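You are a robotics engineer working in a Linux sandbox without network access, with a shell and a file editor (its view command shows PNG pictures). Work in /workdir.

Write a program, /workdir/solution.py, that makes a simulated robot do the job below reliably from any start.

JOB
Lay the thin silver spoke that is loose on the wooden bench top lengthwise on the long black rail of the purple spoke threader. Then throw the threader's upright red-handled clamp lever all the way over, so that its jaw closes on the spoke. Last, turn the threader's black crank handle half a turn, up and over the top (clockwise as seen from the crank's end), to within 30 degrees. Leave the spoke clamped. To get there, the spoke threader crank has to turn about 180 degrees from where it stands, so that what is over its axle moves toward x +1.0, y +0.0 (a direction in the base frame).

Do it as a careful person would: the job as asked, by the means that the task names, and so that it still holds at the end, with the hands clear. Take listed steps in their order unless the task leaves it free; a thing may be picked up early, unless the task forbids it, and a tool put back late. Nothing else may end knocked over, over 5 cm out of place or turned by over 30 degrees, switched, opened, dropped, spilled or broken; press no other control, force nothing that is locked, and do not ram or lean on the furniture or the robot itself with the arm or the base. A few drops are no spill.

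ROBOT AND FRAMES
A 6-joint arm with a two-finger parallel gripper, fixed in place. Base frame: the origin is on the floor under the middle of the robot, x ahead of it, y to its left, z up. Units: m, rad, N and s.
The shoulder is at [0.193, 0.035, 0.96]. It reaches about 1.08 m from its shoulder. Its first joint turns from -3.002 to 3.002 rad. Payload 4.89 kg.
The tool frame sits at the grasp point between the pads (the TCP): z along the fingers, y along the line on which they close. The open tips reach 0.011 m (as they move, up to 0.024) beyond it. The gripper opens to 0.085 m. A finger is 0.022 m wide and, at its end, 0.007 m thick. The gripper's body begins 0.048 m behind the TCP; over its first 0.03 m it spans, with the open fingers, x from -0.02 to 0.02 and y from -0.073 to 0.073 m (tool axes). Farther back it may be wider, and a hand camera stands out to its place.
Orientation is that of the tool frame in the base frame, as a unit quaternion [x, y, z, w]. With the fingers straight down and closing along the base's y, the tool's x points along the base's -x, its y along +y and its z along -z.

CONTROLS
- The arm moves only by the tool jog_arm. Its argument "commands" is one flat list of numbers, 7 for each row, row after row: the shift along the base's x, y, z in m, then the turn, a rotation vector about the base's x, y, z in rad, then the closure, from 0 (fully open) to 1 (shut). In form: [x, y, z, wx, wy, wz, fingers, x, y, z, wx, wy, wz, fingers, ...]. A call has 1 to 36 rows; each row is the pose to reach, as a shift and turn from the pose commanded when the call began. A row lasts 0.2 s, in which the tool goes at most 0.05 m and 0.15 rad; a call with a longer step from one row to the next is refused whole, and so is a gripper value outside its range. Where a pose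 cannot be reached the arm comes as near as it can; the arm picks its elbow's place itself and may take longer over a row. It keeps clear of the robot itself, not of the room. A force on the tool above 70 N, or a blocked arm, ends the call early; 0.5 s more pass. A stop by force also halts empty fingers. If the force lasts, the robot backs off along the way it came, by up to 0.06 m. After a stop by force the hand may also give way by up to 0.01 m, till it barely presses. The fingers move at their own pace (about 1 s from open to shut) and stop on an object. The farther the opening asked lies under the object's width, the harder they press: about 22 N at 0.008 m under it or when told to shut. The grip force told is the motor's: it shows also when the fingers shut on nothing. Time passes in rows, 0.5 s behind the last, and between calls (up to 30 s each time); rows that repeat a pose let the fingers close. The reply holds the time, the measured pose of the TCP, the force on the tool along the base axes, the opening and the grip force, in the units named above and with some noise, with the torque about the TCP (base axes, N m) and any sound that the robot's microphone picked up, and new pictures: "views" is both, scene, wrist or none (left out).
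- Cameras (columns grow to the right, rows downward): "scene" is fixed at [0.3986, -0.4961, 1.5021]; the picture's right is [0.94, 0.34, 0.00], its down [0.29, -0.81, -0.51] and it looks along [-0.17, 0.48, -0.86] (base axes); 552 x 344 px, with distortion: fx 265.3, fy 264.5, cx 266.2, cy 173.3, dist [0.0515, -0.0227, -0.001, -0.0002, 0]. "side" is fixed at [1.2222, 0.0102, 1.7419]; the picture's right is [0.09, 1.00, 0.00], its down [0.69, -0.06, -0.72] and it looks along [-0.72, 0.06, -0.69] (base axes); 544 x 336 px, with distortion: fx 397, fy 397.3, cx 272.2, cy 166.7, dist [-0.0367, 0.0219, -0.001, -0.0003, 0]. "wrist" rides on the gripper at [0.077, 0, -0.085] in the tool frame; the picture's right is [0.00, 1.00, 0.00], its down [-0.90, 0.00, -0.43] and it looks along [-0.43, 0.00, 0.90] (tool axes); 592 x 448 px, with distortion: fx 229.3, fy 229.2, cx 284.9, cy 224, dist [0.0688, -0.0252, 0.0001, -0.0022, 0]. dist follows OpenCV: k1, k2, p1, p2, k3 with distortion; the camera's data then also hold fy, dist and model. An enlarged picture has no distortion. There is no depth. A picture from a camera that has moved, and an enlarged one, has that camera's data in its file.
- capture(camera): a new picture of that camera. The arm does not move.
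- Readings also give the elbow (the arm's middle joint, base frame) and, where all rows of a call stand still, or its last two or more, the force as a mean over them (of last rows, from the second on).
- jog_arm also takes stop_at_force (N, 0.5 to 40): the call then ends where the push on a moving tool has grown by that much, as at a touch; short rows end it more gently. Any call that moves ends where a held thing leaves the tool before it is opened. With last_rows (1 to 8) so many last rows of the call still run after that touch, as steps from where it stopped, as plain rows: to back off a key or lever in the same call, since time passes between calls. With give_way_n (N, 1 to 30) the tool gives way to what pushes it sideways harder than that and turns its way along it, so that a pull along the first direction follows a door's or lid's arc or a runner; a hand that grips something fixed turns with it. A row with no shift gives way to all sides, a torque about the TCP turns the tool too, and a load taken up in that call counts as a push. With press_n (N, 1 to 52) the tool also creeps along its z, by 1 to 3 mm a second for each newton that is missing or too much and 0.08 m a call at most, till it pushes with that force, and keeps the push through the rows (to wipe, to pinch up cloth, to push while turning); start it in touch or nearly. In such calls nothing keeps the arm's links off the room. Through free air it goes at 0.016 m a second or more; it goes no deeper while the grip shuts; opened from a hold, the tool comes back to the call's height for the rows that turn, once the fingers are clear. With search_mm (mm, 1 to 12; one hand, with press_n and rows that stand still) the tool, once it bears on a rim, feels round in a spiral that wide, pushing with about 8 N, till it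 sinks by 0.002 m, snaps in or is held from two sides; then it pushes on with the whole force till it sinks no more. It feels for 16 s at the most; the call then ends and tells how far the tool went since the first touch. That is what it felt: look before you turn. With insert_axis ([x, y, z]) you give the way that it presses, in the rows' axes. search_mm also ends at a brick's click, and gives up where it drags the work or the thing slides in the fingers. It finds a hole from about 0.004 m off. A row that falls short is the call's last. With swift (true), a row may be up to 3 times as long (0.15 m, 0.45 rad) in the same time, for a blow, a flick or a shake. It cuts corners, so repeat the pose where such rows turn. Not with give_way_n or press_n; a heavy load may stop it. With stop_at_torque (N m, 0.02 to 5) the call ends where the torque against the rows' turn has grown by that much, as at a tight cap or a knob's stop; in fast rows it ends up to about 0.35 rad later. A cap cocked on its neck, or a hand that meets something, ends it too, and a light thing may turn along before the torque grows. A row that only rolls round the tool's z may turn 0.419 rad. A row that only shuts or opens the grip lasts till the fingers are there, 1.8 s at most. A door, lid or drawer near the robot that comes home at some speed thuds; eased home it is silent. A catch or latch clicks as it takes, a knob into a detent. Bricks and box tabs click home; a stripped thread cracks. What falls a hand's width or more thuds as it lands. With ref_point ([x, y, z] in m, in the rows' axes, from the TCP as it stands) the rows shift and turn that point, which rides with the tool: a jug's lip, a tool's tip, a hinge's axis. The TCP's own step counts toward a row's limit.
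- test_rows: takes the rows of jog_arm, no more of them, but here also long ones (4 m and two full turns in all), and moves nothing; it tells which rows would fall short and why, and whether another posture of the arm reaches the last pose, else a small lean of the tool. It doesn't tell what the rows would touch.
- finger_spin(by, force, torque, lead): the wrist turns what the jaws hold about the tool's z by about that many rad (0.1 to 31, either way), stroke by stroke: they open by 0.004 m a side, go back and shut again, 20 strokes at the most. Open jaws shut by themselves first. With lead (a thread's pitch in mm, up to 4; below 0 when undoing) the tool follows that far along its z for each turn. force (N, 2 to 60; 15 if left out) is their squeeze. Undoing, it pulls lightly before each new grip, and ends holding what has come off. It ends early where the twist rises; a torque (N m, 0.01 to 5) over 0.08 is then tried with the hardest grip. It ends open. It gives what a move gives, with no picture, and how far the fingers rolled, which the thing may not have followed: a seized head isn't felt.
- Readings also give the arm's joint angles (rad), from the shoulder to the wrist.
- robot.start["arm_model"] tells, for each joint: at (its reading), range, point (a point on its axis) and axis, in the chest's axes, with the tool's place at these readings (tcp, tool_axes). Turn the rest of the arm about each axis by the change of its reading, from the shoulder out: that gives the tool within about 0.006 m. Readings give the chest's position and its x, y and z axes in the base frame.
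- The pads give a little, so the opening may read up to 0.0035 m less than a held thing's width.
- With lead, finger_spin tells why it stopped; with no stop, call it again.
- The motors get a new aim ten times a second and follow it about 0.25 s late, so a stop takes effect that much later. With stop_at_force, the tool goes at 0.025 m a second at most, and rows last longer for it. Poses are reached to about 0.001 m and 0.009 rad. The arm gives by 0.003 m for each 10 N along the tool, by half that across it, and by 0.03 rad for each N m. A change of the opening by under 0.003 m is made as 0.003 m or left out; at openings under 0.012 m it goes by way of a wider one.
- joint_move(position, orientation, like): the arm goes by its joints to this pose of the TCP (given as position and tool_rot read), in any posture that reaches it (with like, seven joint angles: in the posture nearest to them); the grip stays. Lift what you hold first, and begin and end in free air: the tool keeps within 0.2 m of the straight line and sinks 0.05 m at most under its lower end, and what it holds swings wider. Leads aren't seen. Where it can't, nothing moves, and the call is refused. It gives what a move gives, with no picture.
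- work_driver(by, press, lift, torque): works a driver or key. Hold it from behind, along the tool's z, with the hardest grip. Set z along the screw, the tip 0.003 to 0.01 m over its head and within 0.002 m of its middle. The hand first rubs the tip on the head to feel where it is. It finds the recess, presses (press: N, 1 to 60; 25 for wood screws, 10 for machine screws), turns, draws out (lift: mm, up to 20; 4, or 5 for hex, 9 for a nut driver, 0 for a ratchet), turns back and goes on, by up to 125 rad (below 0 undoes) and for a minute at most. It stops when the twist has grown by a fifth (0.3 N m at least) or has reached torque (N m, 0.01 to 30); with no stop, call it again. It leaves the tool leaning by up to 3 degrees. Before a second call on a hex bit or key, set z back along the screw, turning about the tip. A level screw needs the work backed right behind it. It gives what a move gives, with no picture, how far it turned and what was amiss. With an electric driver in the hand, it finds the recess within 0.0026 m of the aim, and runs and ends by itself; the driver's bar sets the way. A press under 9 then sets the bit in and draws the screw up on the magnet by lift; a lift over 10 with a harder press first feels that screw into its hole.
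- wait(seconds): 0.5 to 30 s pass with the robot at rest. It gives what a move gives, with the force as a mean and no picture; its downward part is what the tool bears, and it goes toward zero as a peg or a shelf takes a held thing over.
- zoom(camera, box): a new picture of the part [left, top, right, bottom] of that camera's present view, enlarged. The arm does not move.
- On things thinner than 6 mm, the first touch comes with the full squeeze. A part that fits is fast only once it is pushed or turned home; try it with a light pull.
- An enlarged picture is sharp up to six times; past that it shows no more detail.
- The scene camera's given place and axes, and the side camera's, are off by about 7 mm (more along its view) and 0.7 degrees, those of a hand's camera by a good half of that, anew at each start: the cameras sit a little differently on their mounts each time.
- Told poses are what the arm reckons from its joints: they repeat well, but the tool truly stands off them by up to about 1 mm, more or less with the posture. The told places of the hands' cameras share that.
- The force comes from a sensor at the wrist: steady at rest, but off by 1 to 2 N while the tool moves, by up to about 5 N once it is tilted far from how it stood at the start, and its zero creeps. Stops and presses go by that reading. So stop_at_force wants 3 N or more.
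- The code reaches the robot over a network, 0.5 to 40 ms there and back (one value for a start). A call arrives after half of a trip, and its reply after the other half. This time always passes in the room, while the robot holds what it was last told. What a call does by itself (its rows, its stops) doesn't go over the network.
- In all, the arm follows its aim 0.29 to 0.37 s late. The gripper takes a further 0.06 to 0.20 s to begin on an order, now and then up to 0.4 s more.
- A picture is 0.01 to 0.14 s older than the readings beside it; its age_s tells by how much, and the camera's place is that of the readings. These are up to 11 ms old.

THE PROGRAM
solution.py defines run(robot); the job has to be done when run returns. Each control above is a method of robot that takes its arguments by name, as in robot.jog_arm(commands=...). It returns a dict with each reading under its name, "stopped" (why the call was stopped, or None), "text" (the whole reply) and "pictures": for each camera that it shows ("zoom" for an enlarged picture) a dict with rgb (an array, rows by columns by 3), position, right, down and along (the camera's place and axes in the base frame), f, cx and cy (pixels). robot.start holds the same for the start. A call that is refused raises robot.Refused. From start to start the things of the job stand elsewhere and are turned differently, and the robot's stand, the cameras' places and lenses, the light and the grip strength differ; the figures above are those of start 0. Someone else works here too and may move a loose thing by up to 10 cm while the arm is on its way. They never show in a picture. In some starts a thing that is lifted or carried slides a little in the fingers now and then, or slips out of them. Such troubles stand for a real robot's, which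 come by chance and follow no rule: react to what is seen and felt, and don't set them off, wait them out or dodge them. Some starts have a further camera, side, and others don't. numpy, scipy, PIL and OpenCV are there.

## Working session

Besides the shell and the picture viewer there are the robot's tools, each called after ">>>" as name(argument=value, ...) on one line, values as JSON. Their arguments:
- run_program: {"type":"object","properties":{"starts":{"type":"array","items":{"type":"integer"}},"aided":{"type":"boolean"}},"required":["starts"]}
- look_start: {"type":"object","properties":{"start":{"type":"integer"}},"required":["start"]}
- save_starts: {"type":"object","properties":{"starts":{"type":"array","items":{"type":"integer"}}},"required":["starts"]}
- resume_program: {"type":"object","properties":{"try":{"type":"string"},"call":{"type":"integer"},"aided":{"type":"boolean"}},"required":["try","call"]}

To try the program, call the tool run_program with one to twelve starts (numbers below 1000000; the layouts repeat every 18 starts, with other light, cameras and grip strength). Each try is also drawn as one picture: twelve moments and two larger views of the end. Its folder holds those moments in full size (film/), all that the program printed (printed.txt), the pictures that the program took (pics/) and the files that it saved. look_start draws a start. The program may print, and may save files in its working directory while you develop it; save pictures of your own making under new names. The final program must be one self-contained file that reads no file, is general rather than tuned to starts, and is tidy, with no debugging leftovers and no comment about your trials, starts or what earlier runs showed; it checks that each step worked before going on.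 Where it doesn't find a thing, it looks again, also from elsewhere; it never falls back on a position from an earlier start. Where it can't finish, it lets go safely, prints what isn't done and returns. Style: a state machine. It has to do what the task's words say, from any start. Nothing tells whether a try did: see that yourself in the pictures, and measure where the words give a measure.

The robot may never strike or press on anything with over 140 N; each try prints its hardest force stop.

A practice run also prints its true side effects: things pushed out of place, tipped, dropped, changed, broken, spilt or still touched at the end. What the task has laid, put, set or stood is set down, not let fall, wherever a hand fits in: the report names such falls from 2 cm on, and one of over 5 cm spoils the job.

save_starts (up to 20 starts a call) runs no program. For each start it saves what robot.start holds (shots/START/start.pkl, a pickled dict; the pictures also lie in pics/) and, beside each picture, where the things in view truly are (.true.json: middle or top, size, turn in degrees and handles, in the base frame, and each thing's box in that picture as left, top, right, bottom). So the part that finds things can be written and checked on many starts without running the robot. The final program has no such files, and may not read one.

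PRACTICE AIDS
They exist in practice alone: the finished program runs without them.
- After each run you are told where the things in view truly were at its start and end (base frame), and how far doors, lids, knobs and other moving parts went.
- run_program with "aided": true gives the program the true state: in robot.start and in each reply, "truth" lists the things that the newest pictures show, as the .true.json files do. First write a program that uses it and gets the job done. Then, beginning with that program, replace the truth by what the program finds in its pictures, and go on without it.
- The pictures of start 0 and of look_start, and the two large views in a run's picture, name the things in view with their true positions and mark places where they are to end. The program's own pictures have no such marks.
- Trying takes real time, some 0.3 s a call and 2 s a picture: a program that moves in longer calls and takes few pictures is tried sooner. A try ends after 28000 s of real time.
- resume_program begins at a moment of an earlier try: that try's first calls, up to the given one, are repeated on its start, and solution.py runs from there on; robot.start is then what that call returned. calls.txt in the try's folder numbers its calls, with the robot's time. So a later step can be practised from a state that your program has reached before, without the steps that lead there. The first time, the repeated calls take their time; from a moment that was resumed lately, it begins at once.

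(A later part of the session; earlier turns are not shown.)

```bash
cd /workdir && cat build.sh && wc -l src/*.py && cat src/a_base.py src/b_models.py
```

```text
cd /workdir; if [ "$1" = final ]; then cat src/*.py > solution.py; else cat src/*.py tail.py > solution.py; fi; python -c "import solution"
  212 src/a_base.py
  235 src/b_models.py
  171 src/c_spoke.py
  337 src/d_arm.py
  538 src/e_job.py
 1493 total
import itertools
from collections import Counter, namedtuple
from enum import Enum
from functools import cached_property

import cv2
import numpy as np
from scipy import ndimage
from scipy.optimize import least_squares
from scipy.spatial.transform import Rotation

UP = np.array([0.0, 0.0, 1.0])


def unit(v):
    return v / np.maximum(np.linalg.norm(v, axis=-1, keepdims=True), 1e-12)


def wrap(angle):
    return (angle + np.pi) % (2 * np.pi) - np.pi


def turn(axis, angle):
    return Rotation.from_rotvec(np.asarray(axis, float) * angle).as_matrix()


def heading(angle):
    return np.stack([np.cos(angle), np.sin(angle), np.zeros(np.shape(angle))], -1)


def bearing(v):
    return float(np.arctan2(v[1], v[0]))


def ramp(x, low, high):
    return np.clip((x - low) / (high - low), 0.0, 1.0)


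def sample(image, px, outside=0.0):
    """Bilinear values of an image at pixel positions of any shape."""
    flat = np.nan_to_num(px.reshape(-1, 2), nan=-9.0).astype(np.float32)
    grid = np.pad(flat, ((0, 1024 - len(flat) % 1024), (0, 0))).reshape(-1, 1024, 2)
    out = cv2.remap(image, grid, None, cv2.INTER_LINEAR, borderValue=(outside,) * 4)
    return out.reshape((-1,) + image.shape[2:])[:len(flat)].reshape(px.shape[:-1] + image.shape[2:])


class Frame:
    """An upright frame: a place and a turn about the vertical."""

    def __init__(self, origin, yaw):
        self.origin = np.array(origin, float)
        self.yaw = float(yaw)
        self.axes = turn(UP, yaw)

    def out(self, points):
        return np.asarray(points, float) @ self.axes.T + self.origin

    def into(self, points):
        return (np.asarray(points, float) - self.origin) @ self.axes


class Solid:
    """A box with rounded edges, given by its extents; it may be swung about an axle along y."""

    def __init__(self, colour, xs, ys, zs, rounding=0.0, axle=(0, 0, 0), swing=0.0):
        low, high = np.array([xs, ys, zs], float).T
        self.colour = colour
        self.rounding = rounding
        self.half = np.maximum((high - low) / 2 - rounding, 0.0)
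        self.axes = turn([0, 1, 0], swing)
        self.centre = self.axes @ ((low + high) / 2 - axle) + axle
        self.extent = np.abs(self.axes) @ self.half + rounding

    def distance(self, points):
        q = np.abs((points - self.centre) @ self.axes) - self.half
        outside = np.sqrt((np.maximum(q, 0.0) ** 2).sum(-1))
        return outside + np.minimum(q.max(-1), 0.0) - self.rounding

    def edges(self, spacing):
        """Points along the edges of the box's core, and the direction of the edge at each."""
        points, runs = [], []
        for a in range(3):
            count = int(2 * self.half[a] / spacing)
            others = [b for b in range(3) if b != a]
            sides = [(-1, 1) if self.half[b] > 1e-4 else (0,) for b in others]
            for corner in itertools.product(*sides):
                for t in (np.arange(count) + 0.5) / max(count, 1) * 2 - 1:
                    point = np.full(3, t)
                    point[others] = corner
                    points.append(point * self.half)
                    runs.append(self.axes[:, a])
        return np.reshape(points, (-1, 3)) @ self.axes.T + self.centre, np.reshape(runs, (-1, 3))


class Disc:
    """An upright disc whose axle lies along x."""

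    colour = None

    def __init__(self, xs, y, z, radius):
        self.centre = np.array([np.mean(xs), y, z])
        self.half = np.array([np.ptp(xs) / 2, radius])
        self.extent = self.half[[0, 1, 1]]

    def distance(self, points):
        d = points - self.centre
        q = np.stack([np.abs(d[..., 0]), np.hypot(d[..., 1], d[..., 2])], -1) - self.half
        return np.sqrt((np.maximum(q, 0.0) ** 2).sum(-1)) + np.minimum(q.max(-1), 0.0)


def trace(solids, origin, rays):
    """Index of the solid that each ray meets first (-1 for none), and how far away."""
    reach = np.zeros(len(rays))
    met = np.full(len(rays), -1)
    live = np.arange(len(rays))
    while len(live):
        points = origin + rays[live] * reach[live, None]
        gaps = np.array([s.distance(points) for s in solids])
        gap = gaps.min(0)
        hit = gap <= 0
        met[live[hit]] = gaps.argmin(0)[hit]
        reach[live] += np.where(hit, 0.0, np.maximum(gap, 0.001))
        live = live[~hit & (points[:, 2] > 0) & (reach[live] < 2.5)]
    return met, reach


class View:
    """A picture and its camera. `mount` corrects the told place and axes, in the camera's axes."""

    def __init__(self, picture, mount=None):
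        self.rgb = np.asarray(picture["rgb"], np.float32)
        self.size = np.array(self.rgb.shape[1::-1])
        self.focal = np.array([picture["f"], picture.get("fy") or picture["f"]], float)
        self.middle = np.array([picture["cx"], picture["cy"]], float)
        dist = picture.get("dist")
        self.dist = np.zeros(5) if dist is None else np.array(dist, float)
        self.told_position = np.array(picture["position"], float)
        told = np.array([picture["right"], picture["down"], picture["along"]], float).T
        self.told_axes = Rotation.from_matrix(told).as_matrix()
        self.free = np.ones(self.rgb.shape[:2], np.float32)
        self.set_mount(np.zeros(6) if mount is None else mount)

    def set_mount(self, mount):
        self.position = self.told_position + self.told_axes @ mount[:3]
        self.axes = self.told_axes @ Rotation.from_rotvec(mount[3:]).as_matrix()

    def hide_gripper(self, opening):
        """Marks the part of a hand camera's picture that the gripper may cover."""
        x, y = np.meshgrid(*((np.arange(n) - c) / f for n, c, f in zip(self.size, self.middle, self.focal)))
        tip_x, tip_y = 4.3 * opening, 0.03 + 14.0 * opening ** 2
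        fingers = (np.abs(x) > tip_x - 0.05) & (y > tip_y + 0.3 * np.maximum(np.abs(x) - tip_x - 0.15, 0))
        self.free[fingers | (y > 0.58)] = 0

    def depth(self, points):
        return (points - self.position) @ self.axes[:, 2]

    def project(self, points):
        """Pixel positions; not a number for points behind or far beside the camera."""
        local = (points - self.position) @ self.axes
        depth = np.maximum(local[..., 2], 1e-6)
        x, y = local[..., 0] / depth, local[..., 1] / depth
        r2 = x * x + y * y
        r2 = np.where(r2 < 3.2, r2, np.nan)
        k1, k2, p1, p2, k3 = self.dist
        radial = 1 + r2 * (k1 + r2 * (k2 + r2 * k3))
        u = x * radial + 2 * p1 * x * y + p2 * (r2 + 2 * x * x)
        v = y * radial + p1 * (r2 + 2 * y * y) + 2 * p2 * x * y
        return np.stack([u, v], -1) * self.focal + self.middle

    def rays(self, px):
        flat = ((np.asarray(px, float) - self.middle) / self.focal).reshape(-1, 1, 2)
        if self.dist.any() and len(flat):
            flat = cv2.undistortPoints(flat, np.eye(3), self.dist)
        flat = flat.reshape(-1, 2)
        return unit(np.c_[flat, np.ones(len(flat))]) @ self.axes.T

    def on_level(self, px, height):
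        rays = self.rays(px)
        return self.position + rays * ((height - self.position[2]) / np.minimum(rays[:, 2:], -1e-3))

    def shows(self, px):
        return sample(self.free, px) > 0.99

    @cached_property
    def colours(self):
        """For each colour, how much each pixel is of it (0 to 1)."""
        r, g, b = np.moveaxis(cv2.GaussianBlur(self.rgb, (0, 0), 0.7), -1, 0)
        top = np.maximum(np.maximum(r, g), b)
        scale = top + 12.0
        warm, ruddy = (g - b) / scale, (r - g) / scale
        purple = ramp(-warm, 0.08, 0.2) * ramp(ruddy, -0.02, 0.05)
        red = ramp(ruddy, 0.3, 0.45) * ramp(warm, 0.25, 0.12)
        plain = ramp(np.maximum(np.abs(warm), np.abs(ruddy)), 0.17, 0.1)
        wood = (ramp(warm, 0.09, 0.15) * ramp(warm, 0.44, 0.36) * ramp(ruddy, 0.32, 0.25)
                * ramp(ruddy, -0.08, -0.03) * ramp(top, 70, 110))
        return {
            "purple": purple,
            "red": red,
            "black": ramp(top, 150, 100) * np.maximum(plain, ramp(top, 60, 40)) * (1 - purple),
            "grey": plain * ramp(top, 50, 80) * ramp(top, 225, 190) * ramp(warm, 0.08, 0.03),
            "yellow": ramp(warm, 0.38, 0.5) * ramp(ruddy, 0.2, 0.12),
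            "wood": np.maximum(wood, ramp(np.minimum(r, g), 238, 248) * ramp(warm, 0.02, 0.06)),
        }

    @cached_property
    def silver(self):
        """Near 0 on wood, purple and dark things, and near 1 on a light grey."""
        r, g, b = np.moveaxis(self.rgb, -1, 0)
        wood = (self.colours["wood"] > 0.9) & (self.free > 0)
        light, blue = (np.median(r[wood]), np.median(b[wood])) if wood.sum() > 2000 else (200.0, 120.0)
        tint = np.maximum(r - b, 0) * blue / (light - blue) + 0.6 * np.maximum(b - g - 12, 0)
        return (np.minimum(g, b) - tint) / light


# --- Shapes, each in its own frame with the origin on the bench top -------------------------------

SPOKE_LENGTH = 0.283
SPOKE_MIDDLE = 0.002            # height of a lying spoke's axis over what it lies on

# Threader: x points from the jaw to the lever, y along the rail away from the crank.
RAIL_TOP = 0.06
RAIL_SIDES = (-0.0145, 0.016)   # the open edge and the foot of the fence
RAIL_ROOM = (-0.149, 0.152)     # the face of the die and the face of the end stop
LEVER_PIVOT = np.array([0.04, -0.08, 0.06])
LEVER_THROW = np.radians(60)
LEVER_RADIUS = 0.0078
JAW_TRAVEL = 0.034
CRANK_AXLE = np.array([0.0, -0.273, 0.085])     # on the axle, level with the middle of the handle
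CRANK_RADIUS = 0.06
HANDLE_RADIUS = 0.0113


def lever_handle(angle):
    x, y, r = LEVER_PIVOT[0], LEVER_PIVOT[1], LEVER_RADIUS
    return Solid("red", (x - r, x + r), (y - r, y + r), (0.088, 0.144), r, LEVER_PIVOT, angle)


def crank_handle(angle):
    z, r = CRANK_AXLE[2], HANDLE_RADIUS
    return Solid("black", (-CRANK_RADIUS - r, -CRANK_RADIUS + r), (-0.300, -0.245), (z - r, z + r), r,
                 CRANK_AXLE, angle)


def threader_body(lever=0.0):
    jaw = JAW_TRAVEL * lever / LEVER_THROW
    return [
        Solid("purple", (-0.04, 0.04), (-0.22, 0.17), (0.0, 0.0175), 0.004),
        Solid("purple", (-0.0347, 0.0347), (-0.2145, -0.155), (0.01, 0.111), 0.005),
        Solid("black", (RAIL_SIDES[0], 0.0302), (-0.116, RAIL_ROOM[1]), (0.01, RAIL_TOP)),
        Solid("black", (RAIL_SIDES[1], 0.0302), (-0.116, RAIL_ROOM[1]), (0.05, 0.0645)),
        Solid("black", (-0.0155, 0.03), (RAIL_ROOM[1], 0.16), (0.015, 0.07)),
        Solid("black", (-0.0395, -0.016), (-0.0974, -0.0626), (0.015, 0.061)),
        Solid(None, (-0.036 + jaw, -0.02 + jaw), (-0.095, -0.065), (0.06, 0.07)),
        Solid(None, (0.002, 0.026), (-0.159, RAIL_ROOM[0]), (0.05, 0.074)),
        Solid(None, (0.033, 0.047), (-0.088, -0.072), (0.053, 0.09), 0.0, LEVER_PIVOT, lever),
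        lever_handle(lever),
    ]


def threader_solids(lever=0.0, crank=0.0):
    arm = Solid(None, (-0.067, 0.01), (-0.243, -0.215), (0.075, 0.095), 0.0, CRANK_AXLE, crank)
    return threader_body(lever) + [arm, crank_handle(crank)]


GAUGE_SOLIDS = [
    Solid("grey", (-0.065, 0.065), (-0.07, 0.07), (0.0, 0.016), 0.002),
    Solid(None, (0.01, 0.05), (-0.016, 0.016), (0.0, 0.17)),
    Solid(None, (-0.06, -0.035), (0.043, 0.067), (0.0, 0.14)),
    Solid("red", (-0.099, -0.079), (0.045, 0.065), (0.085, 0.105), 0.008),
    Solid(None, (-0.08, 0.0), (0.05, 0.06), (0.09, 0.10)),
    Solid(None, (-0.04, 0.0), (-0.043, -0.027), (0.142, 0.158)),
    Disc((-0.075, -0.05), 0.075, 0.17, 0.036),
    Disc((-0.005, 0.012), 0.0, 0.15, 0.082),
]

STAND_SOLIDS = [
    Solid("black", (-0.13, 0.13), (-0.17, 0.17), (0.0, 0.025), 0.003),
    Solid(None, (-0.125, -0.06), (-0.04, 0.04), (0.0, 0.45)),
    Solid(None, (0.06, 0.125), (-0.04, 0.04), (0.0, 0.45)),
    Disc((-0.016, 0.016), 0.0, 0.42, 0.32),
    Disc((-0.04, 0.04), 0.0, 0.42, 0.18),
]


def patch(xs, ys, z, counts):
    """A level grid of points."""
    x, y = np.meshgrid(np.linspace(*xs, counts[0]), np.linspace(*ys, counts[1]))
    return np.c_[x.ravel(), y.ravel(), np.full(x.size, z)]


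# What each thing looks like from above: groups of points, with their colour and weight.
THREADER_MARKS = [
    ("purple", 2.0, patch((-0.02, 0.02), (-0.2, -0.17), 0.11, (3, 3))),
    ("black", 2.0, patch((-0.003, 0.018), (-0.05, 0.14), 0.06, (2, 10))),
    ("purple", 1.0, np.r_[patch((-0.03, -0.03), (-0.04, 0.16), 0.017, (1, 8)),
                          patch((-0.02, 0.02), (-0.135, -0.135), 0.017, (3, 1))]),
    ("red", 1.0, np.array([[0.04, -0.08, 0.11], [0.04, -0.08, 0.13]])),
    ("wood", 1.0, np.r_[patch((-0.065, 0.085), (-0.15, 0.15), 0.0, (2, 6)),
                        patch((-0.02, 0.02), (0.22, 0.22), 0.0, (2, 1))]),
]
GAUGE_MARKS = [
    ("grey", 3.0, patch((-0.05, 0.05), (-0.055, 0.055), 0.016, (4, 4))),
    ("red", 1.0, np.array([[-0.089, 0.055, 0.095]])),
    ("red", 1.0, np.array([[-0.005, 0.0, 0.15]])),
    ("wood", 2.0, np.r_[patch((-0.09, -0.09), (-0.06, 0.06), 0.0, (1, 4)),
                        patch((-0.05, 0.05), (-0.095, 0.095), 0.0, (3, 2))]),
]
STAND_MARKS = [
    ("black", 3.0, patch((-0.115, 0.115), (-0.155, 0.155), 0.025, (6, 7))),
    ("yellow", 1.5, np.array([[x, 0.0, z] for x in (-0.098, 0.098) for z in (0.06, 0.11, 0.16)])),
    ("wood", 2.0, np.r_[patch((-0.16, 0.16), (-0.15, 0.15), 0.0, (2, 6)),
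                        patch((-0.11, 0.11), (-0.2, 0.2), 0.0, (5, 2))]),
]


# --- Finding the shapes in pictures ---------------------------------------------------------------

def locate(marks, views, level, half_width=1.5, step=0.01):
    """The frame on the given level at which the marks agree best with the views, and that score (0 to 1)."""
    ticks = np.arange(-half_width, half_width + step / 2, step)
    grid = np.stack(np.meshgrid(ticks, ticks, indexing="ij"), -1)
    layers = {}
    for colour, _, points in marks:
        for z in set(points[:, 2]):
            plane = np.dstack([grid, np.full(grid.shape[:2], level + z)])
            agreed, seen = np.zeros((2,) + grid.shape[:2], np.float32)
            for view in views:
                px = view.project(plane)
                weight = view.shows(px) / np.linalg.norm(plane - view.position, axis=-1)
                agreed += weight * sample(view.colours[colour], px)
                seen += weight
            layers[colour, z] = cv2.GaussianBlur(agreed / (seen + 0.2), (0, 0), 0.6)
    rim = int(0.26 / step)
    size = len(ticks) - 2 * rim
    beyond_robot = np.linalg.norm(grid[rim:-rim, rim:-rim], axis=-1) > 0.35
    best, found = -1.0, None
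    for yaw in np.radians(np.arange(-180, 180, 3)):
        score = np.zeros((size, size), np.float32)
        for colour, weight, points in marks:
            shifts = np.round(points @ turn(UP, yaw).T / step).astype(int) + rim
            for (i, j, _), z in zip(shifts, points[:, 2]):
                score += np.float32(weight / len(points)) * layers[colour, z][i:i + size, j:j + size]
        i, j = np.unravel_index((score * beyond_robot).argmax(), score.shape)
        if score[i, j] > best:
            best, found = float(score[i, j]), Frame([ticks[i + rim], ticks[j + rim], level], yaw)
    return found, best / sum(weight for _, weight, _ in marks)


def outline(view, frame, solids):
    """Points on the visible outlines of the coloured solids: place, direction, outward side and colour."""
    eye = frame.into(view.position)
    parts = []
    for index, solid in enumerate(solids):
        if solid.colour:
            points, runs = solid.edges(0.004)
            for sign in (-1, 1):
                side = sign * unit(np.cross(runs, points - eye))
                rim = points + side * solid.rounding
                step = 0.003 * unit(rim - eye)
                grazes = np.minimum(solid.distance(rim + step), solid.distance(rim - step)) > -2e-5
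                keep = grazes & view.shows(view.project(frame.out(rim)))
                parts.append(np.c_[rim, runs, side, np.full(len(rim), index)][keep])
    parts = np.vstack(parts)
    rim, side, index = parts[:, :3], parts[:, 6:9], parts[:, 9].astype(int)
    inner, _ = trace(solids, eye, unit(rim - 0.0012 * side - eye))
    outer, reach = trace(solids, eye, unit(rim + 0.002 * side - eye))
    colours = np.array([s.colour or "other" for s in solids] + ["none"])
    behind = (outer < 0) | (reach > np.linalg.norm(rim - eye, axis=1) + 0.002)
    keep = (inner == index) & behind & (colours[outer] != colours[index]) & (colours[outer] != "other")
    return rim[keep], parts[keep, 3:6], side[keep], colours[index[keep]]


def match_outline(view, frame, solids, span):
    """Pairs outline points with the edges that the picture shows within `span` of them."""
    rim, runs, side, colours = outline(view, frame, solids)
    px = view.project(frame.out(rim))
    along = unit(view.project(frame.out(rim + 0.001 * runs)) - px)
    normal = along[:, ::-1] * [1, -1]
    normal *= np.sign(((view.project(frame.out(rim + 0.001 * side)) - px) * normal).sum(1, keepdims=True))
    reach = int(span * view.focal[0] / np.linalg.norm(view.position - frame.origin)) + 2
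    line = px[:, None] + normal[:, None] * np.arange(-reach - 3, reach + 4)[:, None]
    profile = sum(sample(view.rgb, line + along[:, None] * shift) for shift in (-1.5, 0, 1.5)) / 3
    own = np.zeros(line.shape[:2])
    for colour in set(colours):
        own[colours == colour] = sample(view.colours[colour], line[colours == colour])
    slope = np.linalg.norm(profile[:, 2:] - profile[:, :-2], axis=2)
    before, here, after = slope[:, 1:-3], slope[:, 2:-2], slope[:, 3:-1]
    merit = here * np.maximum(own[:, :-6] - own[:, 6:], 0) * (here >= before) * (here >= after)
    pick = np.arange(len(px)), merit.argmax(1)
    bend = np.minimum(before[pick] - 2 * here[pick] + after[pick], -1e-6)
    offset = pick[1] - reach + 0.5 * (before[pick] - after[pick]) / bend
    good = (merit[pick] > 10) & view.shows(line).all(1)
    return rim[good], normal[good], (px + normal * offset[:, None])[good], len(good)


def fit(solids, frame, views, calibrate=False):
    """Refines a frame by the outlines in the views; with `calibrate` also its height and the camera's mount.

    Returns the frame, the mount and the share of the outline that the pictures bear out.
    """
    slack = np.array([0.05, 0.05, 0.2] + [0.03, 0.003, 0.003, 0.004, 0.005, 0.005, 0.005] * calibrate)
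    start = frame

    def posed(x):
        if calibrate:
            for view in views:
                view.set_mount(x[4:])
        return Frame(start.origin + [x[0], x[1], x[3] if calibrate else 0.0], start.yaw + x[2])

    def misfit(x, pairs):
        now = posed(x)
        errors = [((view.project(now.out(rim)) - found) * normal).sum(1)
                  for view, (rim, normal, found, _) in zip(views, pairs)]
        return np.nan_to_num(np.concatenate(errors), nan=50.0)

    x = np.zeros(len(slack))
    for span in (0.025, 0.015, 0.008, 0.004, 0.002, 0.002):
        pairs = [match_outline(view, posed(x), solids, span) for view in views]

        def weighed(x):
            errors = misfit(x, pairs) / (span * 300)
            return np.r_[np.sign(errors) * np.sqrt(np.log1p(errors ** 2)) / 3, x / slack]

        x = least_squares(weighed, x, x_scale=slack, max_nfev=30).x
    share = (np.abs(misfit(x, pairs)) < 1.5).sum() / max(sum(pair[3] for pair in pairs), 50)
    return posed(x), x[4:], share


def handle_angle(handle, angles, frame, views):
    """The angle at which a handle's shape covers its colour best in the views, and how well (0 to 1)."""
    merits = []
    for angle in angles:
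        solid = handle(angle)
        run, radius = solid.axes[:, solid.half.argmax()], solid.rounding
        spine = frame.out(solid.centre + np.linspace(-1, 1, 9)[:, None] * solid.half.max() * run)
        contrasts = []
        for view in views:
            side = radius * unit(np.cross(frame.axes @ run, spine - view.position))
            px = view.project(spine + np.linspace(-1.7, 1.7, 18)[:, None, None] * side)
            if view.shows(px).all():
                colour = sample(view.colours[solid.colour], px)
                contrasts.append(colour[4:-4].mean() - (colour[:4].mean() + colour[-4:].mean()) / 2)
        merits.append(np.sum(contrasts) / max(len(contrasts), 2))
    merits = np.array(merits)
    peak = merits.argmax()
    weights = np.maximum(merits - 0.9 * merits[peak], 1e-9) * (np.abs(angles - angles[peak]) < 0.2)
    return float(np.average(angles, weights=weights)), float(merits[peak])
```

```bash
cd /workdir && cat src/c_spoke.py
```

```text
# --- Finding the spoke ----------------------------------------------------------------------------

class Sighting:
    """A thin silver line, as seen from one place and drawn on one level."""

    def __init__(self, eye, ends, closed, hook, shown, contrast):
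        self.eye = eye
        self.ends = ends
        self.closed = closed        # for each end: the line is seen to stop there, and isn't just hidden
        self.hook = hook            # for each end: how much silver lies beside it
        self.shown = shown          # the length that clearly shows, less its gaps
        self.contrast = contrast
        self.run = unit(ends[1] - ends[0])
        self.merit = min(shown, 2 * SPOKE_LENGTH - shown) / SPOKE_LENGTH * ramp(contrast, 0.0, 0.2)

    def toward(self, direction):
        """The same, with its ends in the order of the direction."""
        way = 1 if self.run @ direction > 0 else -1
        return Sighting(self.eye, self.ends[::way], self.closed[::way], self.hook[::way], self.shown, self.contrast)


class Chart:
    """How silvery a level looks from one camera place, one cell to the millimetre."""

    CELL = 0.001
    FLANK = 4.5                     # cells from a line's middle to the ground beside it

    def __init__(self, views, centre, half_width):
        self.eye = views[0].position
        self.corner = centre - [half_width, half_width, 0.0]
        size = 4 * int(half_width / self.CELL / 2)
        ticks = (np.arange(0, size, 4) + 1.5) * self.CELL
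        cells = np.stack(np.broadcast_arrays(ticks, ticks[:, None], 0.0), -1) + self.corner
        silver, sharp = np.zeros((2, size, size), np.float32)
        for view in sorted(views, key=lambda v: v.focal[0]):
            px = cv2.resize(view.project(cells).astype(np.float32), (size, size))
            shown = view.shows(px)
            silver[shown] = sample(view.silver, px[shown])
            sharp[shown] = cv2.resize(view.depth(cells), (size, size))[shown] < 0.0025 * view.focal[0]
        ground = cv2.medianBlur(np.uint8(np.clip(silver * 200, 0, 255)), 15) / 200
        self.may_show = cv2.erode(sharp * (ground < 0.75), np.ones((9, 9)))
        self.must_show = cv2.erode(sharp * (ground < 0.45), np.ones((9, 9)))
        self.silver = cv2.GaussianBlur(silver, (0, 0), 0.7)

    def sightings(self):
        """All silver lines that aren't too long for the spoke, the most like it first."""
        found = [self.follow(*line) for line in self.lines()]
        found = [s for s in found if s and np.linalg.norm(s.ends[1] - s.ends[0]) < 1.4 * SPOKE_LENGTH]
        return sorted(found, key=lambda s: -s.merit)

    def ridge(self, points, normals):
        """By how much the points are more silvery than the ground on both sides of them."""
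        left, right = (sample(self.silver, points + side * self.FLANK * normals) for side in (-1, 1))
        return sample(self.silver, points) - np.maximum(left, right)

    def lines(self, count=10):
        """Straight lines that many thin ridges lie on, each as a point and a direction in cells."""
        smooth = cv2.GaussianBlur(self.silver, (0, 0), 1.6)
        xx, yy, xy = (cv2.Sobel(smooth, cv2.CV_32F, *order) / 4 for order in ((2, 0), (0, 2), (1, 1)))
        y, x = np.nonzero((xx + yy < 0) & (np.hypot(xx - yy, 2 * xy) > 0.006) & (self.may_show > 0))
        points, across = np.c_[x, y].astype(float), 0.5 * np.arctan2(-2 * xy[y, x], (yy - xx)[y, x])
        weights = ramp(self.ridge(points, np.c_[np.cos(across), np.sin(across)]), 0.04, 0.2)
        middle = len(self.silver) / 2
        for _ in range(count):
            points, across, weights = points[weights > 0], across[weights > 0], weights[weights > 0]
            best = (15.0, None, None)
            for angle in np.radians(np.arange(0, 180, 0.5)):
                near, normal = np.abs(np.sin(across - angle)) < 0.2, heading(angle)[:2]
                offsets = np.round((points[near] - middle) @ normal + 2 * middle).astype(int)
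                votes = np.convolve(np.bincount(offsets, weights[near], 3), [1, 1, 1], "same")
                if votes.max() > best[0]:
                    best = (votes.max(), normal, votes.argmax() - 2 * middle)
            _, normal, offset = best
            if normal is None:
                return
            yield middle + normal * offset, normal[::-1] * [-1, 1]
            weights = weights * (np.abs((points - middle) @ normal - offset) > 3)

    def follow(self, point, run):
        """The stretch of a line along which the ridge shows."""
        steps = np.arange(-len(self.silver), len(self.silver)) * 1.0
        shifts = np.arange(-2, 2.1, 0.5)
        for _ in range(3):
            normal = run[::-1] * [1, -1]
            line = point + steps[:, None] * run
            strip = ndimage.uniform_filter1d(self.ridge(line[:, None] + shifts[:, None] * normal, normal), 5, 0)
            ridge = strip[:, 2:-2].max(1) * (sample(self.may_show, line) > 0.99)
            shows = ramp(ridge, 0.04, 0.1)
            usable = (sample(self.must_show, line) > 0.99) | (shows > 0.5)
            total = np.r_[0.0, np.cumsum(np.where(usable, shows - 0.5, -0.05))]
            last = int((total - np.minimum.accumulate(total)).argmax())
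            first = int(total[:last + 1].argmin())
            if last - first < 15:
                return None
            part = slice(first, last)
            slope, shift = np.polyfit(steps[part], shifts[strip[part].argmax(1)], 1, w=shows[part] + 1e-3)
            point, run = point + shift * normal, unit(run + slope * normal)
        ends = point + (steps[[first, last - 1]] + [1.0, -1.0])[:, None] * run
        return Sighting(self.eye, np.c_[ends * self.CELL, np.zeros(2)] + self.corner,
                        np.array([usable[max(first - 4, 0):first].all(), usable[last:last + 4].all()]),
                        np.array([self.beside(ends[0], -run), self.beside(ends[1], run)]),
                        2 * (total[last] - total[first]) * self.CELL, float(np.median(ridge[part][usable[part]])))

    def beside(self, end, outward):
        """How much more silvery one side of a line's end is than the other."""
        along, across = np.meshgrid(np.arange(-5.0, 6.0), np.arange(3.0, 7.0))
        sides = [sample(self.silver, end + along[..., None] * outward + across[..., None] * outward[::-1] * [s, -s])
                 for s in (-1, 1)]
        return float(ndimage.uniform_filter1d(np.abs((sides[0] - sides[1]).mean(0)), 3).max())


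def along(ends, count):
    return np.linspace(ends[0], ends[1], count)


def drawn_on(level, eye, points):
    """Where on a level the points appear from the eye."""
    rays = points - eye
    return eye + rays * (level - eye[2]) / rays[..., 2:]


def in_line(ends, others):
    """Whether two stretches may be parts of one spoke."""
    run, offsets = unit(ends[1] - ends[0]), others - ends.mean(0)
    return np.abs(np.cross(run, offsets)[:, 2]).max() < 0.012 and np.abs(offsets @ run).max() < SPOKE_LENGTH


def triangulate(first, second, levels):
    """The spoke's ends, hooked head first, that two sightings agree on; None where they don't.

    The spoke is taken to lie flat on one of the levels unless the sightings clearly speak against it.
    """
    pair = first, second.toward(first.run)
    closed = np.array([s.closed for s in pair])

    def ends(x):
        run = heading(x[3]) * np.cos(x[4]) + UP * np.sin(x[4])
        return x[:3] + np.outer([-0.5, 0.5], run) * SPOKE_LENGTH

    def misses(x):
        """How far each sighted end lies beside the spoke, and beyond its end."""
        aside, beyond = [], []
        for s in pair:
            drawn = drawn_on(s.ends[0, 2], s.eye, ends(x))
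            run = unit(drawn[1] - drawn[0])
            aside.append(np.cross(run, s.ends - drawn)[:, 2])
            beyond.append((s.ends - drawn) @ run * [-1, 1])
        return np.array(aside), np.where(closed, beyond, np.maximum(beyond, 0))

    def misfit(x, level, slack):
        aside, beyond = misses(x)
        beyond = beyond.ravel() / 0.002
        return np.r_[aside.ravel() / 0.001, np.sign(beyond) * np.sqrt(2 * np.log1p(beyond ** 2 / 2)),
                     (x[2] - level - SPOKE_MIDDLE) / slack, x[4] * 0.1 / slack]

    def best_fit(levels, slack):
        guesses = [np.r_[s.ends[i] + (0.5 - i) * SPOKE_LENGTH * s.run, bearing(s.run), 0.0]
                   for s in pair for i in (0, 1)]
        return min((least_squares(misfit, guess, x_scale=0.01, args=(level, slack), max_nfev=30)
                    for guess in guesses for level in levels), key=lambda result: result.cost)

    flat, free = best_fit(levels, 0.0005), best_fit(levels[:1], 0.03)
    x = flat.x if flat.cost < free.cost + 6 else free.x
    aside, beyond = misses(x)
    met = closed & (np.abs(beyond) < 0.007)
    if np.abs(aside).max() > 0.004 or beyond.min(0).max() > 0.015 or met.sum() < 2:
        return None
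    head_first = (met * (np.array([s.hook for s in pair]) - 0.2) * [1, -1]).sum() > 0
    return ends(x) if head_first else ends(x)[::-1]
```

```bash
cd /workdir && cat src/d_arm.py
```

```text
# --- The arm --------------------------------------------------------------------------------------
# A pose is the TCP's x, y, z and the tool's yaw, tilt and lean. With all three angles at zero the
# fingers point down and close along y, and the hand's camera is on the side toward -x.

DOWN = np.diag([-1.0, 1.0, -1.0])
FULL_OPENING = 0.085
TIP_REACH = 0.0236              # of nearly shut fingers beyond the TCP
TIP_WIDTH = 0.022
CAMERA_PLACE = np.array([0.077, 0.0, -0.085])
CAMERA_AXES = np.array([[0.0, 1.0, 0.0], [-0.9, 0.0, -0.43], [-0.43, 0.0, 0.9]]).T


class Halt(Exception):
    """The job cannot go on."""


def pose_at(position, yaw, tilt=0.0, lean=0.0):
    return np.r_[position, yaw, tilt, lean]


def raised(pose, by):
    return pose + np.r_[0.0, 0.0, by, 0.0, 0.0, 0.0]


def tool_axes(poses):
    axes = Rotation.from_euler("ZYX", poses.reshape(-1, 6)[:, 3:]).as_matrix() @ DOWN
    return axes.reshape(poses.shape[:-1] + (3, 3))


def backed(poses, by):
    """The poses drawn back along the fingers."""
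    return poses - by * np.concatenate([tool_axes(poses)[..., 2], 0 * poses[..., 3:]], -1)


def pinch(poses):
    """Where the finger tips hold the axis of a level spoke: just over their lowest edge or corner."""
    axes = tool_axes(poses)
    corner = np.clip(poses[..., 4:5] / 0.2, -1, 1) * TIP_WIDTH / 2
    return poses[..., :3] + TIP_REACH * axes[..., 2] - corner * axes[..., 0] + SPOKE_MIDDLE * UP


def pinching(point, yaw, tilt=0.0):
    """The pose whose pinch is at the point."""
    return pose_at(point - pinch(pose_at(np.zeros(3), yaw, tilt)), yaw, tilt)


def held_spoke(poses, hold, count):
    """Points along a spoke that is pinched `hold` from its end on the camera's side."""
    steps = np.linspace(-hold, SPOKE_LENGTH - hold, count)[:, None]
    return pinch(poses)[..., None, :] + steps * heading(poses[..., 3:4])


def hand_balls(opening):
    """Balls (x, y, z, radius in the tool's frame) that fill the hand."""
    y = opening / 2
    tip = TIP_REACH - 0.013 * ramp(opening, 0.04, FULL_OPENING) - 0.005
    finger = [(x, y + 0.0035, tip, 0.005) for x in (-0.007, 0.007)]
    finger += [(x, y + 0.008, tip - 0.004, 0.006) for x in (-0.004, 0.004)]
    finger += [(0.0, y + 0.005, tip - 0.018, 0.011), (0.0, y + 0.015, tip - 0.045, 0.018), (0.0, 0.046, -0.062, 0.026)]
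    balls = finger + [(x, -y, z, r) for x, y, z, r in finger]
    balls += [(0.0, 0.0, z, 0.048) for z in (-0.105, -0.15, -0.2, -0.25)]
    return np.array(balls + [(0.05, 0.0, -0.105, 0.018), (0.08, 0.0, -0.095, 0.024)])


class Arm:
    """Moves the tool through poses and takes pictures with its camera."""

    ROW_SHIFT, ROW_TURN = 0.035, 0.12
    UPPER_ARM, FOREARM = 0.425, 0.392
    WRIST_BACK, WRIST_INWARD, WRIST_ASIDE = 0.242, 0.1, 0.13
    LINK_RADII = (0.06, 0.06, 0.045, 0.045)
    STRETCH, ROLL = (0.3, 0.8), 3.0
    MAST = (-0.08, -0.175)          # the post on the robot's stand, in the chest's axes

    def __init__(self, robot):
        self.robot = robot
        self.reply = robot.start
        self.closure = 0.0
        self.mount = np.zeros(6)
        chest = Frame(robot.start["chest position"], bearing(robot.start["chest axes"][0]))
        self.shoulder = chest.out(robot.start["arm_model"]["point"][0])
        self.mast = chest.out([*self.MAST, 0.0]) - self.shoulder

    @property
    def opening(self):
        return self.reply["gripper_width"]

    @property
    def pose(self):
        axes = Rotation.from_quat(self.reply["tool_rot"]).as_matrix() @ DOWN
        pose = np.r_[self.reply["position"], Rotation.from_matrix(axes).as_euler("ZYX")]
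        joints = self.reply["joint angles"]
        pose[3] += 2 * np.pi * np.round((joints[0] - joints[-1] - pose[3]) / (2 * np.pi))
        return pose

    def posture(self, poses):
        """Four places on the wrist and forearm, the last joint's angle and the margin to the arm's limits."""
        axes = tool_axes(poses)
        back = poses[..., :3] - self.WRIST_BACK * axes[..., 2] - self.shoulder
        radius = np.maximum(np.hypot(back[..., 0], back[..., 1]), 0.14)
        swivel = np.arctan2(back[..., 1], back[..., 0]) - np.arcsin(self.WRIST_ASIDE / radius)
        left = np.stack([-np.sin(swivel), np.cos(swivel), 0 * swivel], -1)
        outward = unit(np.cross(axes[..., 2], left))
        near = back - self.WRIST_INWARD * outward
        far = near - self.WRIST_ASIDE * left
        roll = np.arctan2((outward * axes[..., 1]).sum(-1), -(outward * axes[..., 0]).sum(-1))
        roll = swivel - poses[..., 3] + wrap(roll - swivel + poses[..., 3])
        stretch = np.linalg.norm(far, axis=-1)
        cosine = (self.UPPER_ARM ** 2 + stretch ** 2 - self.FOREARM ** 2) / (2 * self.UPPER_ARM * stretch)
        lift = np.arccos(np.clip(cosine, -1, 1))[..., None]
        elbow = self.UPPER_ARM * (np.cos(lift) * unit(far) + np.sin(lift) * np.cross(unit(far), left))
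        links = np.stack([near, far, 0.75 * far + 0.25 * elbow, 0.55 * far + 0.45 * elbow], -2)
        margin = np.minimum.reduce([
            stretch - self.STRETCH[0], self.STRETCH[1] - stretch, radius - 0.25, 0.1 * (self.ROLL - np.abs(roll)),
            np.linalg.norm((elbow - self.mast)[..., :2], axis=-1) - 0.115])
        return links + self.shoulder, roll, margin

    def unwound(self, poses):
        """The same poses with the yaw counted so that the last joint is nearest the middle of its range."""
        poses = np.array(poses, float)
        roll = self.posture(poses)[1]
        poses[..., 3] += roll - wrap(roll)
        return poses

    def follow(self, *poses, pace=1.0, **options):
        """Goes through the poses in straight lines; tells whether it got to the last one unstopped."""
        trail, last = [], self.pose
        for pose in poses:
            step = pose - last
            rows = max(np.linalg.norm(step[:3]) / self.ROW_SHIFT, np.linalg.norm(step[3:]) / self.ROW_TURN) / pace
            trail += list(np.linspace(last, pose, int(rows) + 2)[1:])
            last = pose
        for first in range(0, len(trail), 34):
            part, here = np.array(trail[first:first + 34]), self.pose
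            part = np.r_[part, part[-1:], part[-1:]]
            turns = Rotation.from_matrix(tool_axes(part) @ tool_axes(here).T).as_rotvec()
            rows = np.c_[part[:, :3] - here[:3], turns, np.full(len(part), self.closure)]
            self.reply = self.robot.jog_arm(commands=rows.ravel().tolist(), views="none", **options)
            miss = self.pose - part[-1]
            if self.reply["stopped"] or np.linalg.norm(miss[:3]) > 0.01 or np.linalg.norm(miss[3:]) > 0.06:
                return False
        return True

    def touch_down(self, depth):
        """Sinks slowly by up to `depth`; tells the height at which the finger tips met something, else None."""
        self.follow(raised(self.pose, -depth), stop_at_force=4)
        if not self.reply["stopped"]:
            return None
        height = pinch(self.pose)[2] - SPOKE_MIDDLE
        self.follow(raised(self.pose, 0.0011))
        return height

    def grip(self, opening):
        self.closure = float(np.clip(1 - opening / FULL_OPENING, 0.0, 1.0))
        self.reply = self.robot.jog_arm(commands=[0, 0, 0, 0, 0, 0, self.closure] * 3, views="none")

    def look(self, points=None):
        """Views from the hand: the whole picture, and enlarged ones of the part that holds the points."""
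        whole = View(self.robot.capture(camera="wrist")["pictures"]["wrist"], self.mount)
        views = [whole]
        px = np.empty((0, 2)) if points is None else whole.project(points)
        px = np.clip(px[np.isfinite(px).all(1)], 0, whole.size * [1, 0.8])
        if len(px):
            low, span = px.min(0), np.ptp(px, axis=0)
            tile = np.round(whole.size * max(1 / 3, (span / whole.size).max() / 2)).astype(int)
            places = [[a, a + s - t] if s > 1.15 * t else [a + (s - t) / 2] for a, s, t in zip(low, span, tile)]
            for corner in itertools.product(*places):
                corner = np.clip(corner, 0, whole.size - tile).astype(int)
                reply = self.robot.zoom(camera="wrist", box=np.r_[corner, corner + tile].tolist())
                views.append(View(reply["pictures"]["zoom"], self.mount))
        for view in views:
            view.hide_gripper(self.opening)
        return views


# --- The bench, and ways across it ----------------------------------------------------------------

BENCH_HEIGHT = 0.9              # nominal; the pictures and the first touch set it right
LOOK_HEIGHT = 0.36              # of the TCP over the bench
CARRY_HEIGHT = 0.035            # of the spoke over what it was lifted from
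ROOMY = 0.04


class Bench:
    """What is known of the bench: its level, the things fixed on it and where its top is bare."""

    CELL = 0.01

    def __init__(self, arm):
        self.arm = arm
        self.level = BENCH_HEIGHT
        self.things = {}
        self.bare_map = np.ones((301, 301), np.float32)
        self.inward, self.edge = UP, 0.0
        self.random = np.random.default_rng(0)

    def set_level(self, level):
        self.level = level
        for frame, _ in self.things.values():
            frame.origin[2] = level

    def map_top(self, views, middle):
        """Notes where the top is bare wood, and where its edge runs between `middle` and the robot."""
        ticks = (np.arange(len(self.bare_map)) - len(self.bare_map) // 2) * self.CELL
        cells = np.stack(np.broadcast_arrays(ticks, ticks[:, None], self.level), -1)
        paleness = np.ones(self.bare_map.shape, np.float32)
        for view in views:
            px = view.project(cells)
            wood, colour = view.shows(px) & (sample(view.colours["wood"], px) > 0.5), sample(view.rgb, px)
            paleness[wood] = np.minimum(paleness, colour[..., 2] / (colour[..., 0] + 1))[wood]
        usual = np.median(paleness[(paleness < 1) & (np.linalg.norm(cells - middle, axis=-1) < 0.2)])
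        self.bare_map = np.float32(ramp(paleness - usual, 0.12, 0.04))
        best = 0.0
        for inward in map(heading, bearing(middle - self.arm.shoulder) + np.radians(np.arange(-75, 75))):
            offsets = np.arange(self.arm.shoulder @ inward + 0.1, middle @ inward - 0.1, 0.01)
            lines = offsets[:, None, None] * inward + ticks[:, None] * np.cross(UP, inward)
            steps = (self.bare(lines + 0.015 * inward) - self.bare(lines - 0.015 * inward)).sum(1)
            if len(steps) and steps.max() > best:
                best, self.inward, self.edge = steps.max(), inward, offsets[steps.argmax()]
        self.bare_map = cv2.GaussianBlur(np.float32((paleness < 1) & (self.inside(cells) > 0)), (0, 0), 1.0)

    def bare(self, points):
        """How surely there is bare wood under the points (0 to 1)."""
        return sample(self.bare_map, points[..., :2] / self.CELL + len(self.bare_map) // 2)

    def inside(self, points):
        """How far in from the bench's near edge the points are."""
        return points @ self.inward - self.edge

    def gap(self, points, far=0.1):
        """Distance from the points to the nearest thing, up to `far`."""
        gaps = np.full(points.shape[:-1], far)
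        for frame, solids in self.things.values():
            local = frame.into(points)
            low = np.min([s.centre - s.extent for s in solids], 0) - far
            high = np.max([s.centre + s.extent for s in solids], 0) + far
            near = ((local > low) & (local < high)).all(-1)
            local = local[near]
            gaps[near] = np.minimum.reduce([gaps[near]] + [s.distance(local) for s in solids])
        return gaps

    def in_sight(self, eyes, points):
        """Whether no thing stands between the eyes and the points."""
        rays = eyes - points
        return (self.gap(points + np.linspace(0.04, 1, 50).reshape((-1,) + (1,) * rays.ndim) * rays, 0.01) > 0).all(0)

    def clearance(self, poses, opening, hold=None):
        """The least gap between the things and the arm, hand and held spoke; below 0 also out of reach."""
        balls = hand_balls(opening)
        links, _, margin = self.arm.posture(poses)
        centres = poses[..., None, :3] + balls[:, :3] @ np.swapaxes(tool_axes(poses), -1, -2)
        gaps = (self.gap(np.concatenate([centres, links], -2)) - np.r_[balls[:, 3], Arm.LINK_RADII]).min(-1)
        gaps = np.minimum(gaps, links[..., 2].min(-1) - self.level - max(Arm.LINK_RADII))
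        if hold is not None:
            gaps = np.minimum(gaps, self.gap(held_spoke(poses, hold, 15)).min(-1) - 0.003)
        return np.where(margin > 0, gaps, margin)

    def way(self, start, goal, opening, hold=None):
        """Poses that lead clear of the things to the goal, or None. A spoke is kept low and over the bench."""
        def trail(vias, steps):
            ends = np.ones((len(vias), 1, 1))
            knots = np.concatenate([start * ends, vias, goal * ends], 1)
            return np.linspace(knots[:, :-1], knots[:, 1:], steps, axis=2).reshape(len(vias), -1, 6)

        def cost(vias):
            poses = trail(vias, 16)
            moves, poses = np.diff(poses, axis=1), poses[:, 1:]
            lengths = np.linalg.norm(moves * [1, 1, 1, 0.1, 0.1, 0.1], axis=-1)
            clear, height = self.clearance(poses, opening, hold), pinch(poses)[..., 2] - self.level
            trouble = 10 * ramp(clear, ROOMY, 0.0) ** 2 + 200 * ramp(clear, 0.004, -0.02)
            if hold is None:
                trouble += 10 * ramp(height, 0.14, 0.08) * np.linalg.norm(moves[..., :2], axis=-1) / (lengths + 1e-6)
            else:
                spoke = held_spoke(poses, hold, 3)
                trouble += 150 * np.maximum(height - SPOKE_MIDDLE - CARRY_HEIGHT, 0)
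                trouble += 3 * (1 - self.bare(spoke)).mean(-1)
                trouble += 20 * ramp(self.inside(spoke[..., 1, :]), 0.13, 0.0) ** 2
            return (lengths * (1 + trouble)).sum(1)

        top = max(start[2], goal[2])
        vias = np.array([np.linspace(start, goal, 4)[1:3]]
                        + [[raised(start, z - start[2]), raised(goal, z - goal[2])] for z in (top, top + 0.1)]
                        + [[backed(start, 0.12), raised(goal, top - goal[2])]])
        if hold is not None:
            spots = (start[:2] + goal[:2]) / 2 + self.random.uniform(-0.45, 0.45, (300, 2))
            vias = np.r_[vias, [[np.r_[spot + (hold - SPOKE_LENGTH / 2) * heading(pose[3])[:2], pose[2:]]
                                 for pose in (start, goal)] for spot in spots]]
        least = min(0.004, self.clearance(np.array([start, goal]), opening, hold).min() - 0.002)
        for spread in (0.1, 0.07, 0.05, 0.03, 0.02, 0.01, 0.0):
            vias = vias[np.argsort(cost(vias))[:8]]
            if hold is None and self.clearance(trail(vias[:1], 40), opening).min() > 0.75 * ROOMY:
                break
            noise = self.random.normal(size=(150, 2, 6)) * spread * [1, 1, 0.3, 6, 0, 0]
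            vias = np.r_[vias, vias[self.random.integers(len(vias), size=150)] + noise]
            vias[..., 2] = np.maximum(vias[..., 2], min(start[2], goal[2]))
        passable = self.clearance(trail(vias[:8], 80), opening, hold).min(1) > least
        return [*vias[passable.argmax()], goal] if passable.any() else None

    def travel(self, goal):
        """Takes the empty hand to a pose; tells whether it got there."""
        goal = self.arm.unwound(goal)
        if self.clearance(goal, self.arm.opening) < 0:
            return False
        for _ in range(3):
            way = self.way(self.arm.pose, goal, self.arm.opening)
            if way is None:
                return False
            if self.arm.follow(*way):
                return True
            if self.arm.reply["stopped"]:
                raise Halt("the arm met something on its way")
        return False

    def lookout(self, azimuth, radius=0.44, swing=0.0, tilt=-0.2):
        """A pose for looking down on the bench, by its direction and distance from the shoulder."""
        place = self.arm.shoulder + radius * heading(azimuth)
        return pose_at(np.r_[place[:2], self.level + LOOK_HEIGHT], azimuth + swing, tilt)

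    def best_lookout(self, points, used):
        """The pose from which the points show best, away from the camera places used before."""
        azimuth = bearing(points.mean(0) - self.arm.shoulder)
        poses = self.arm.unwound([self.lookout(azimuth + aside, *rest) for aside, *rest in itertools.product(
            np.linspace(-0.5, 0.5, 7), (0.44, 0.52, 0.6, 0.68), (-0.8, 0.0, 0.8), (-0.25, 0.0))])
        poses = poses[self.clearance(poses, FULL_OPENING) > 0.75 * ROOMY]
        if not len(poses):
            raise Halt("there is no room to look from")
        axes = tool_axes(poses)
        eyes = poses[:, :3] + axes @ CAMERA_PLACE
        rays = points - eyes[:, None]
        x, y, z = np.moveaxis(rays @ axes @ CAMERA_AXES, -1, 0)
        framed = ramp(np.abs(x / z), 1.1, 0.7) * ramp(y / z, -0.9, -0.7) * ramp(y / z, 0.15, -0.05)
        merit = (framed * self.in_sight(eyes[:, None], points) - np.linalg.norm(rays, axis=-1)).mean(1)
        for eye in used:
            merit -= ramp(np.linalg.norm(eyes - eye, axis=1), 0.18, 0.1)
        return poses[merit.argmax()]
```

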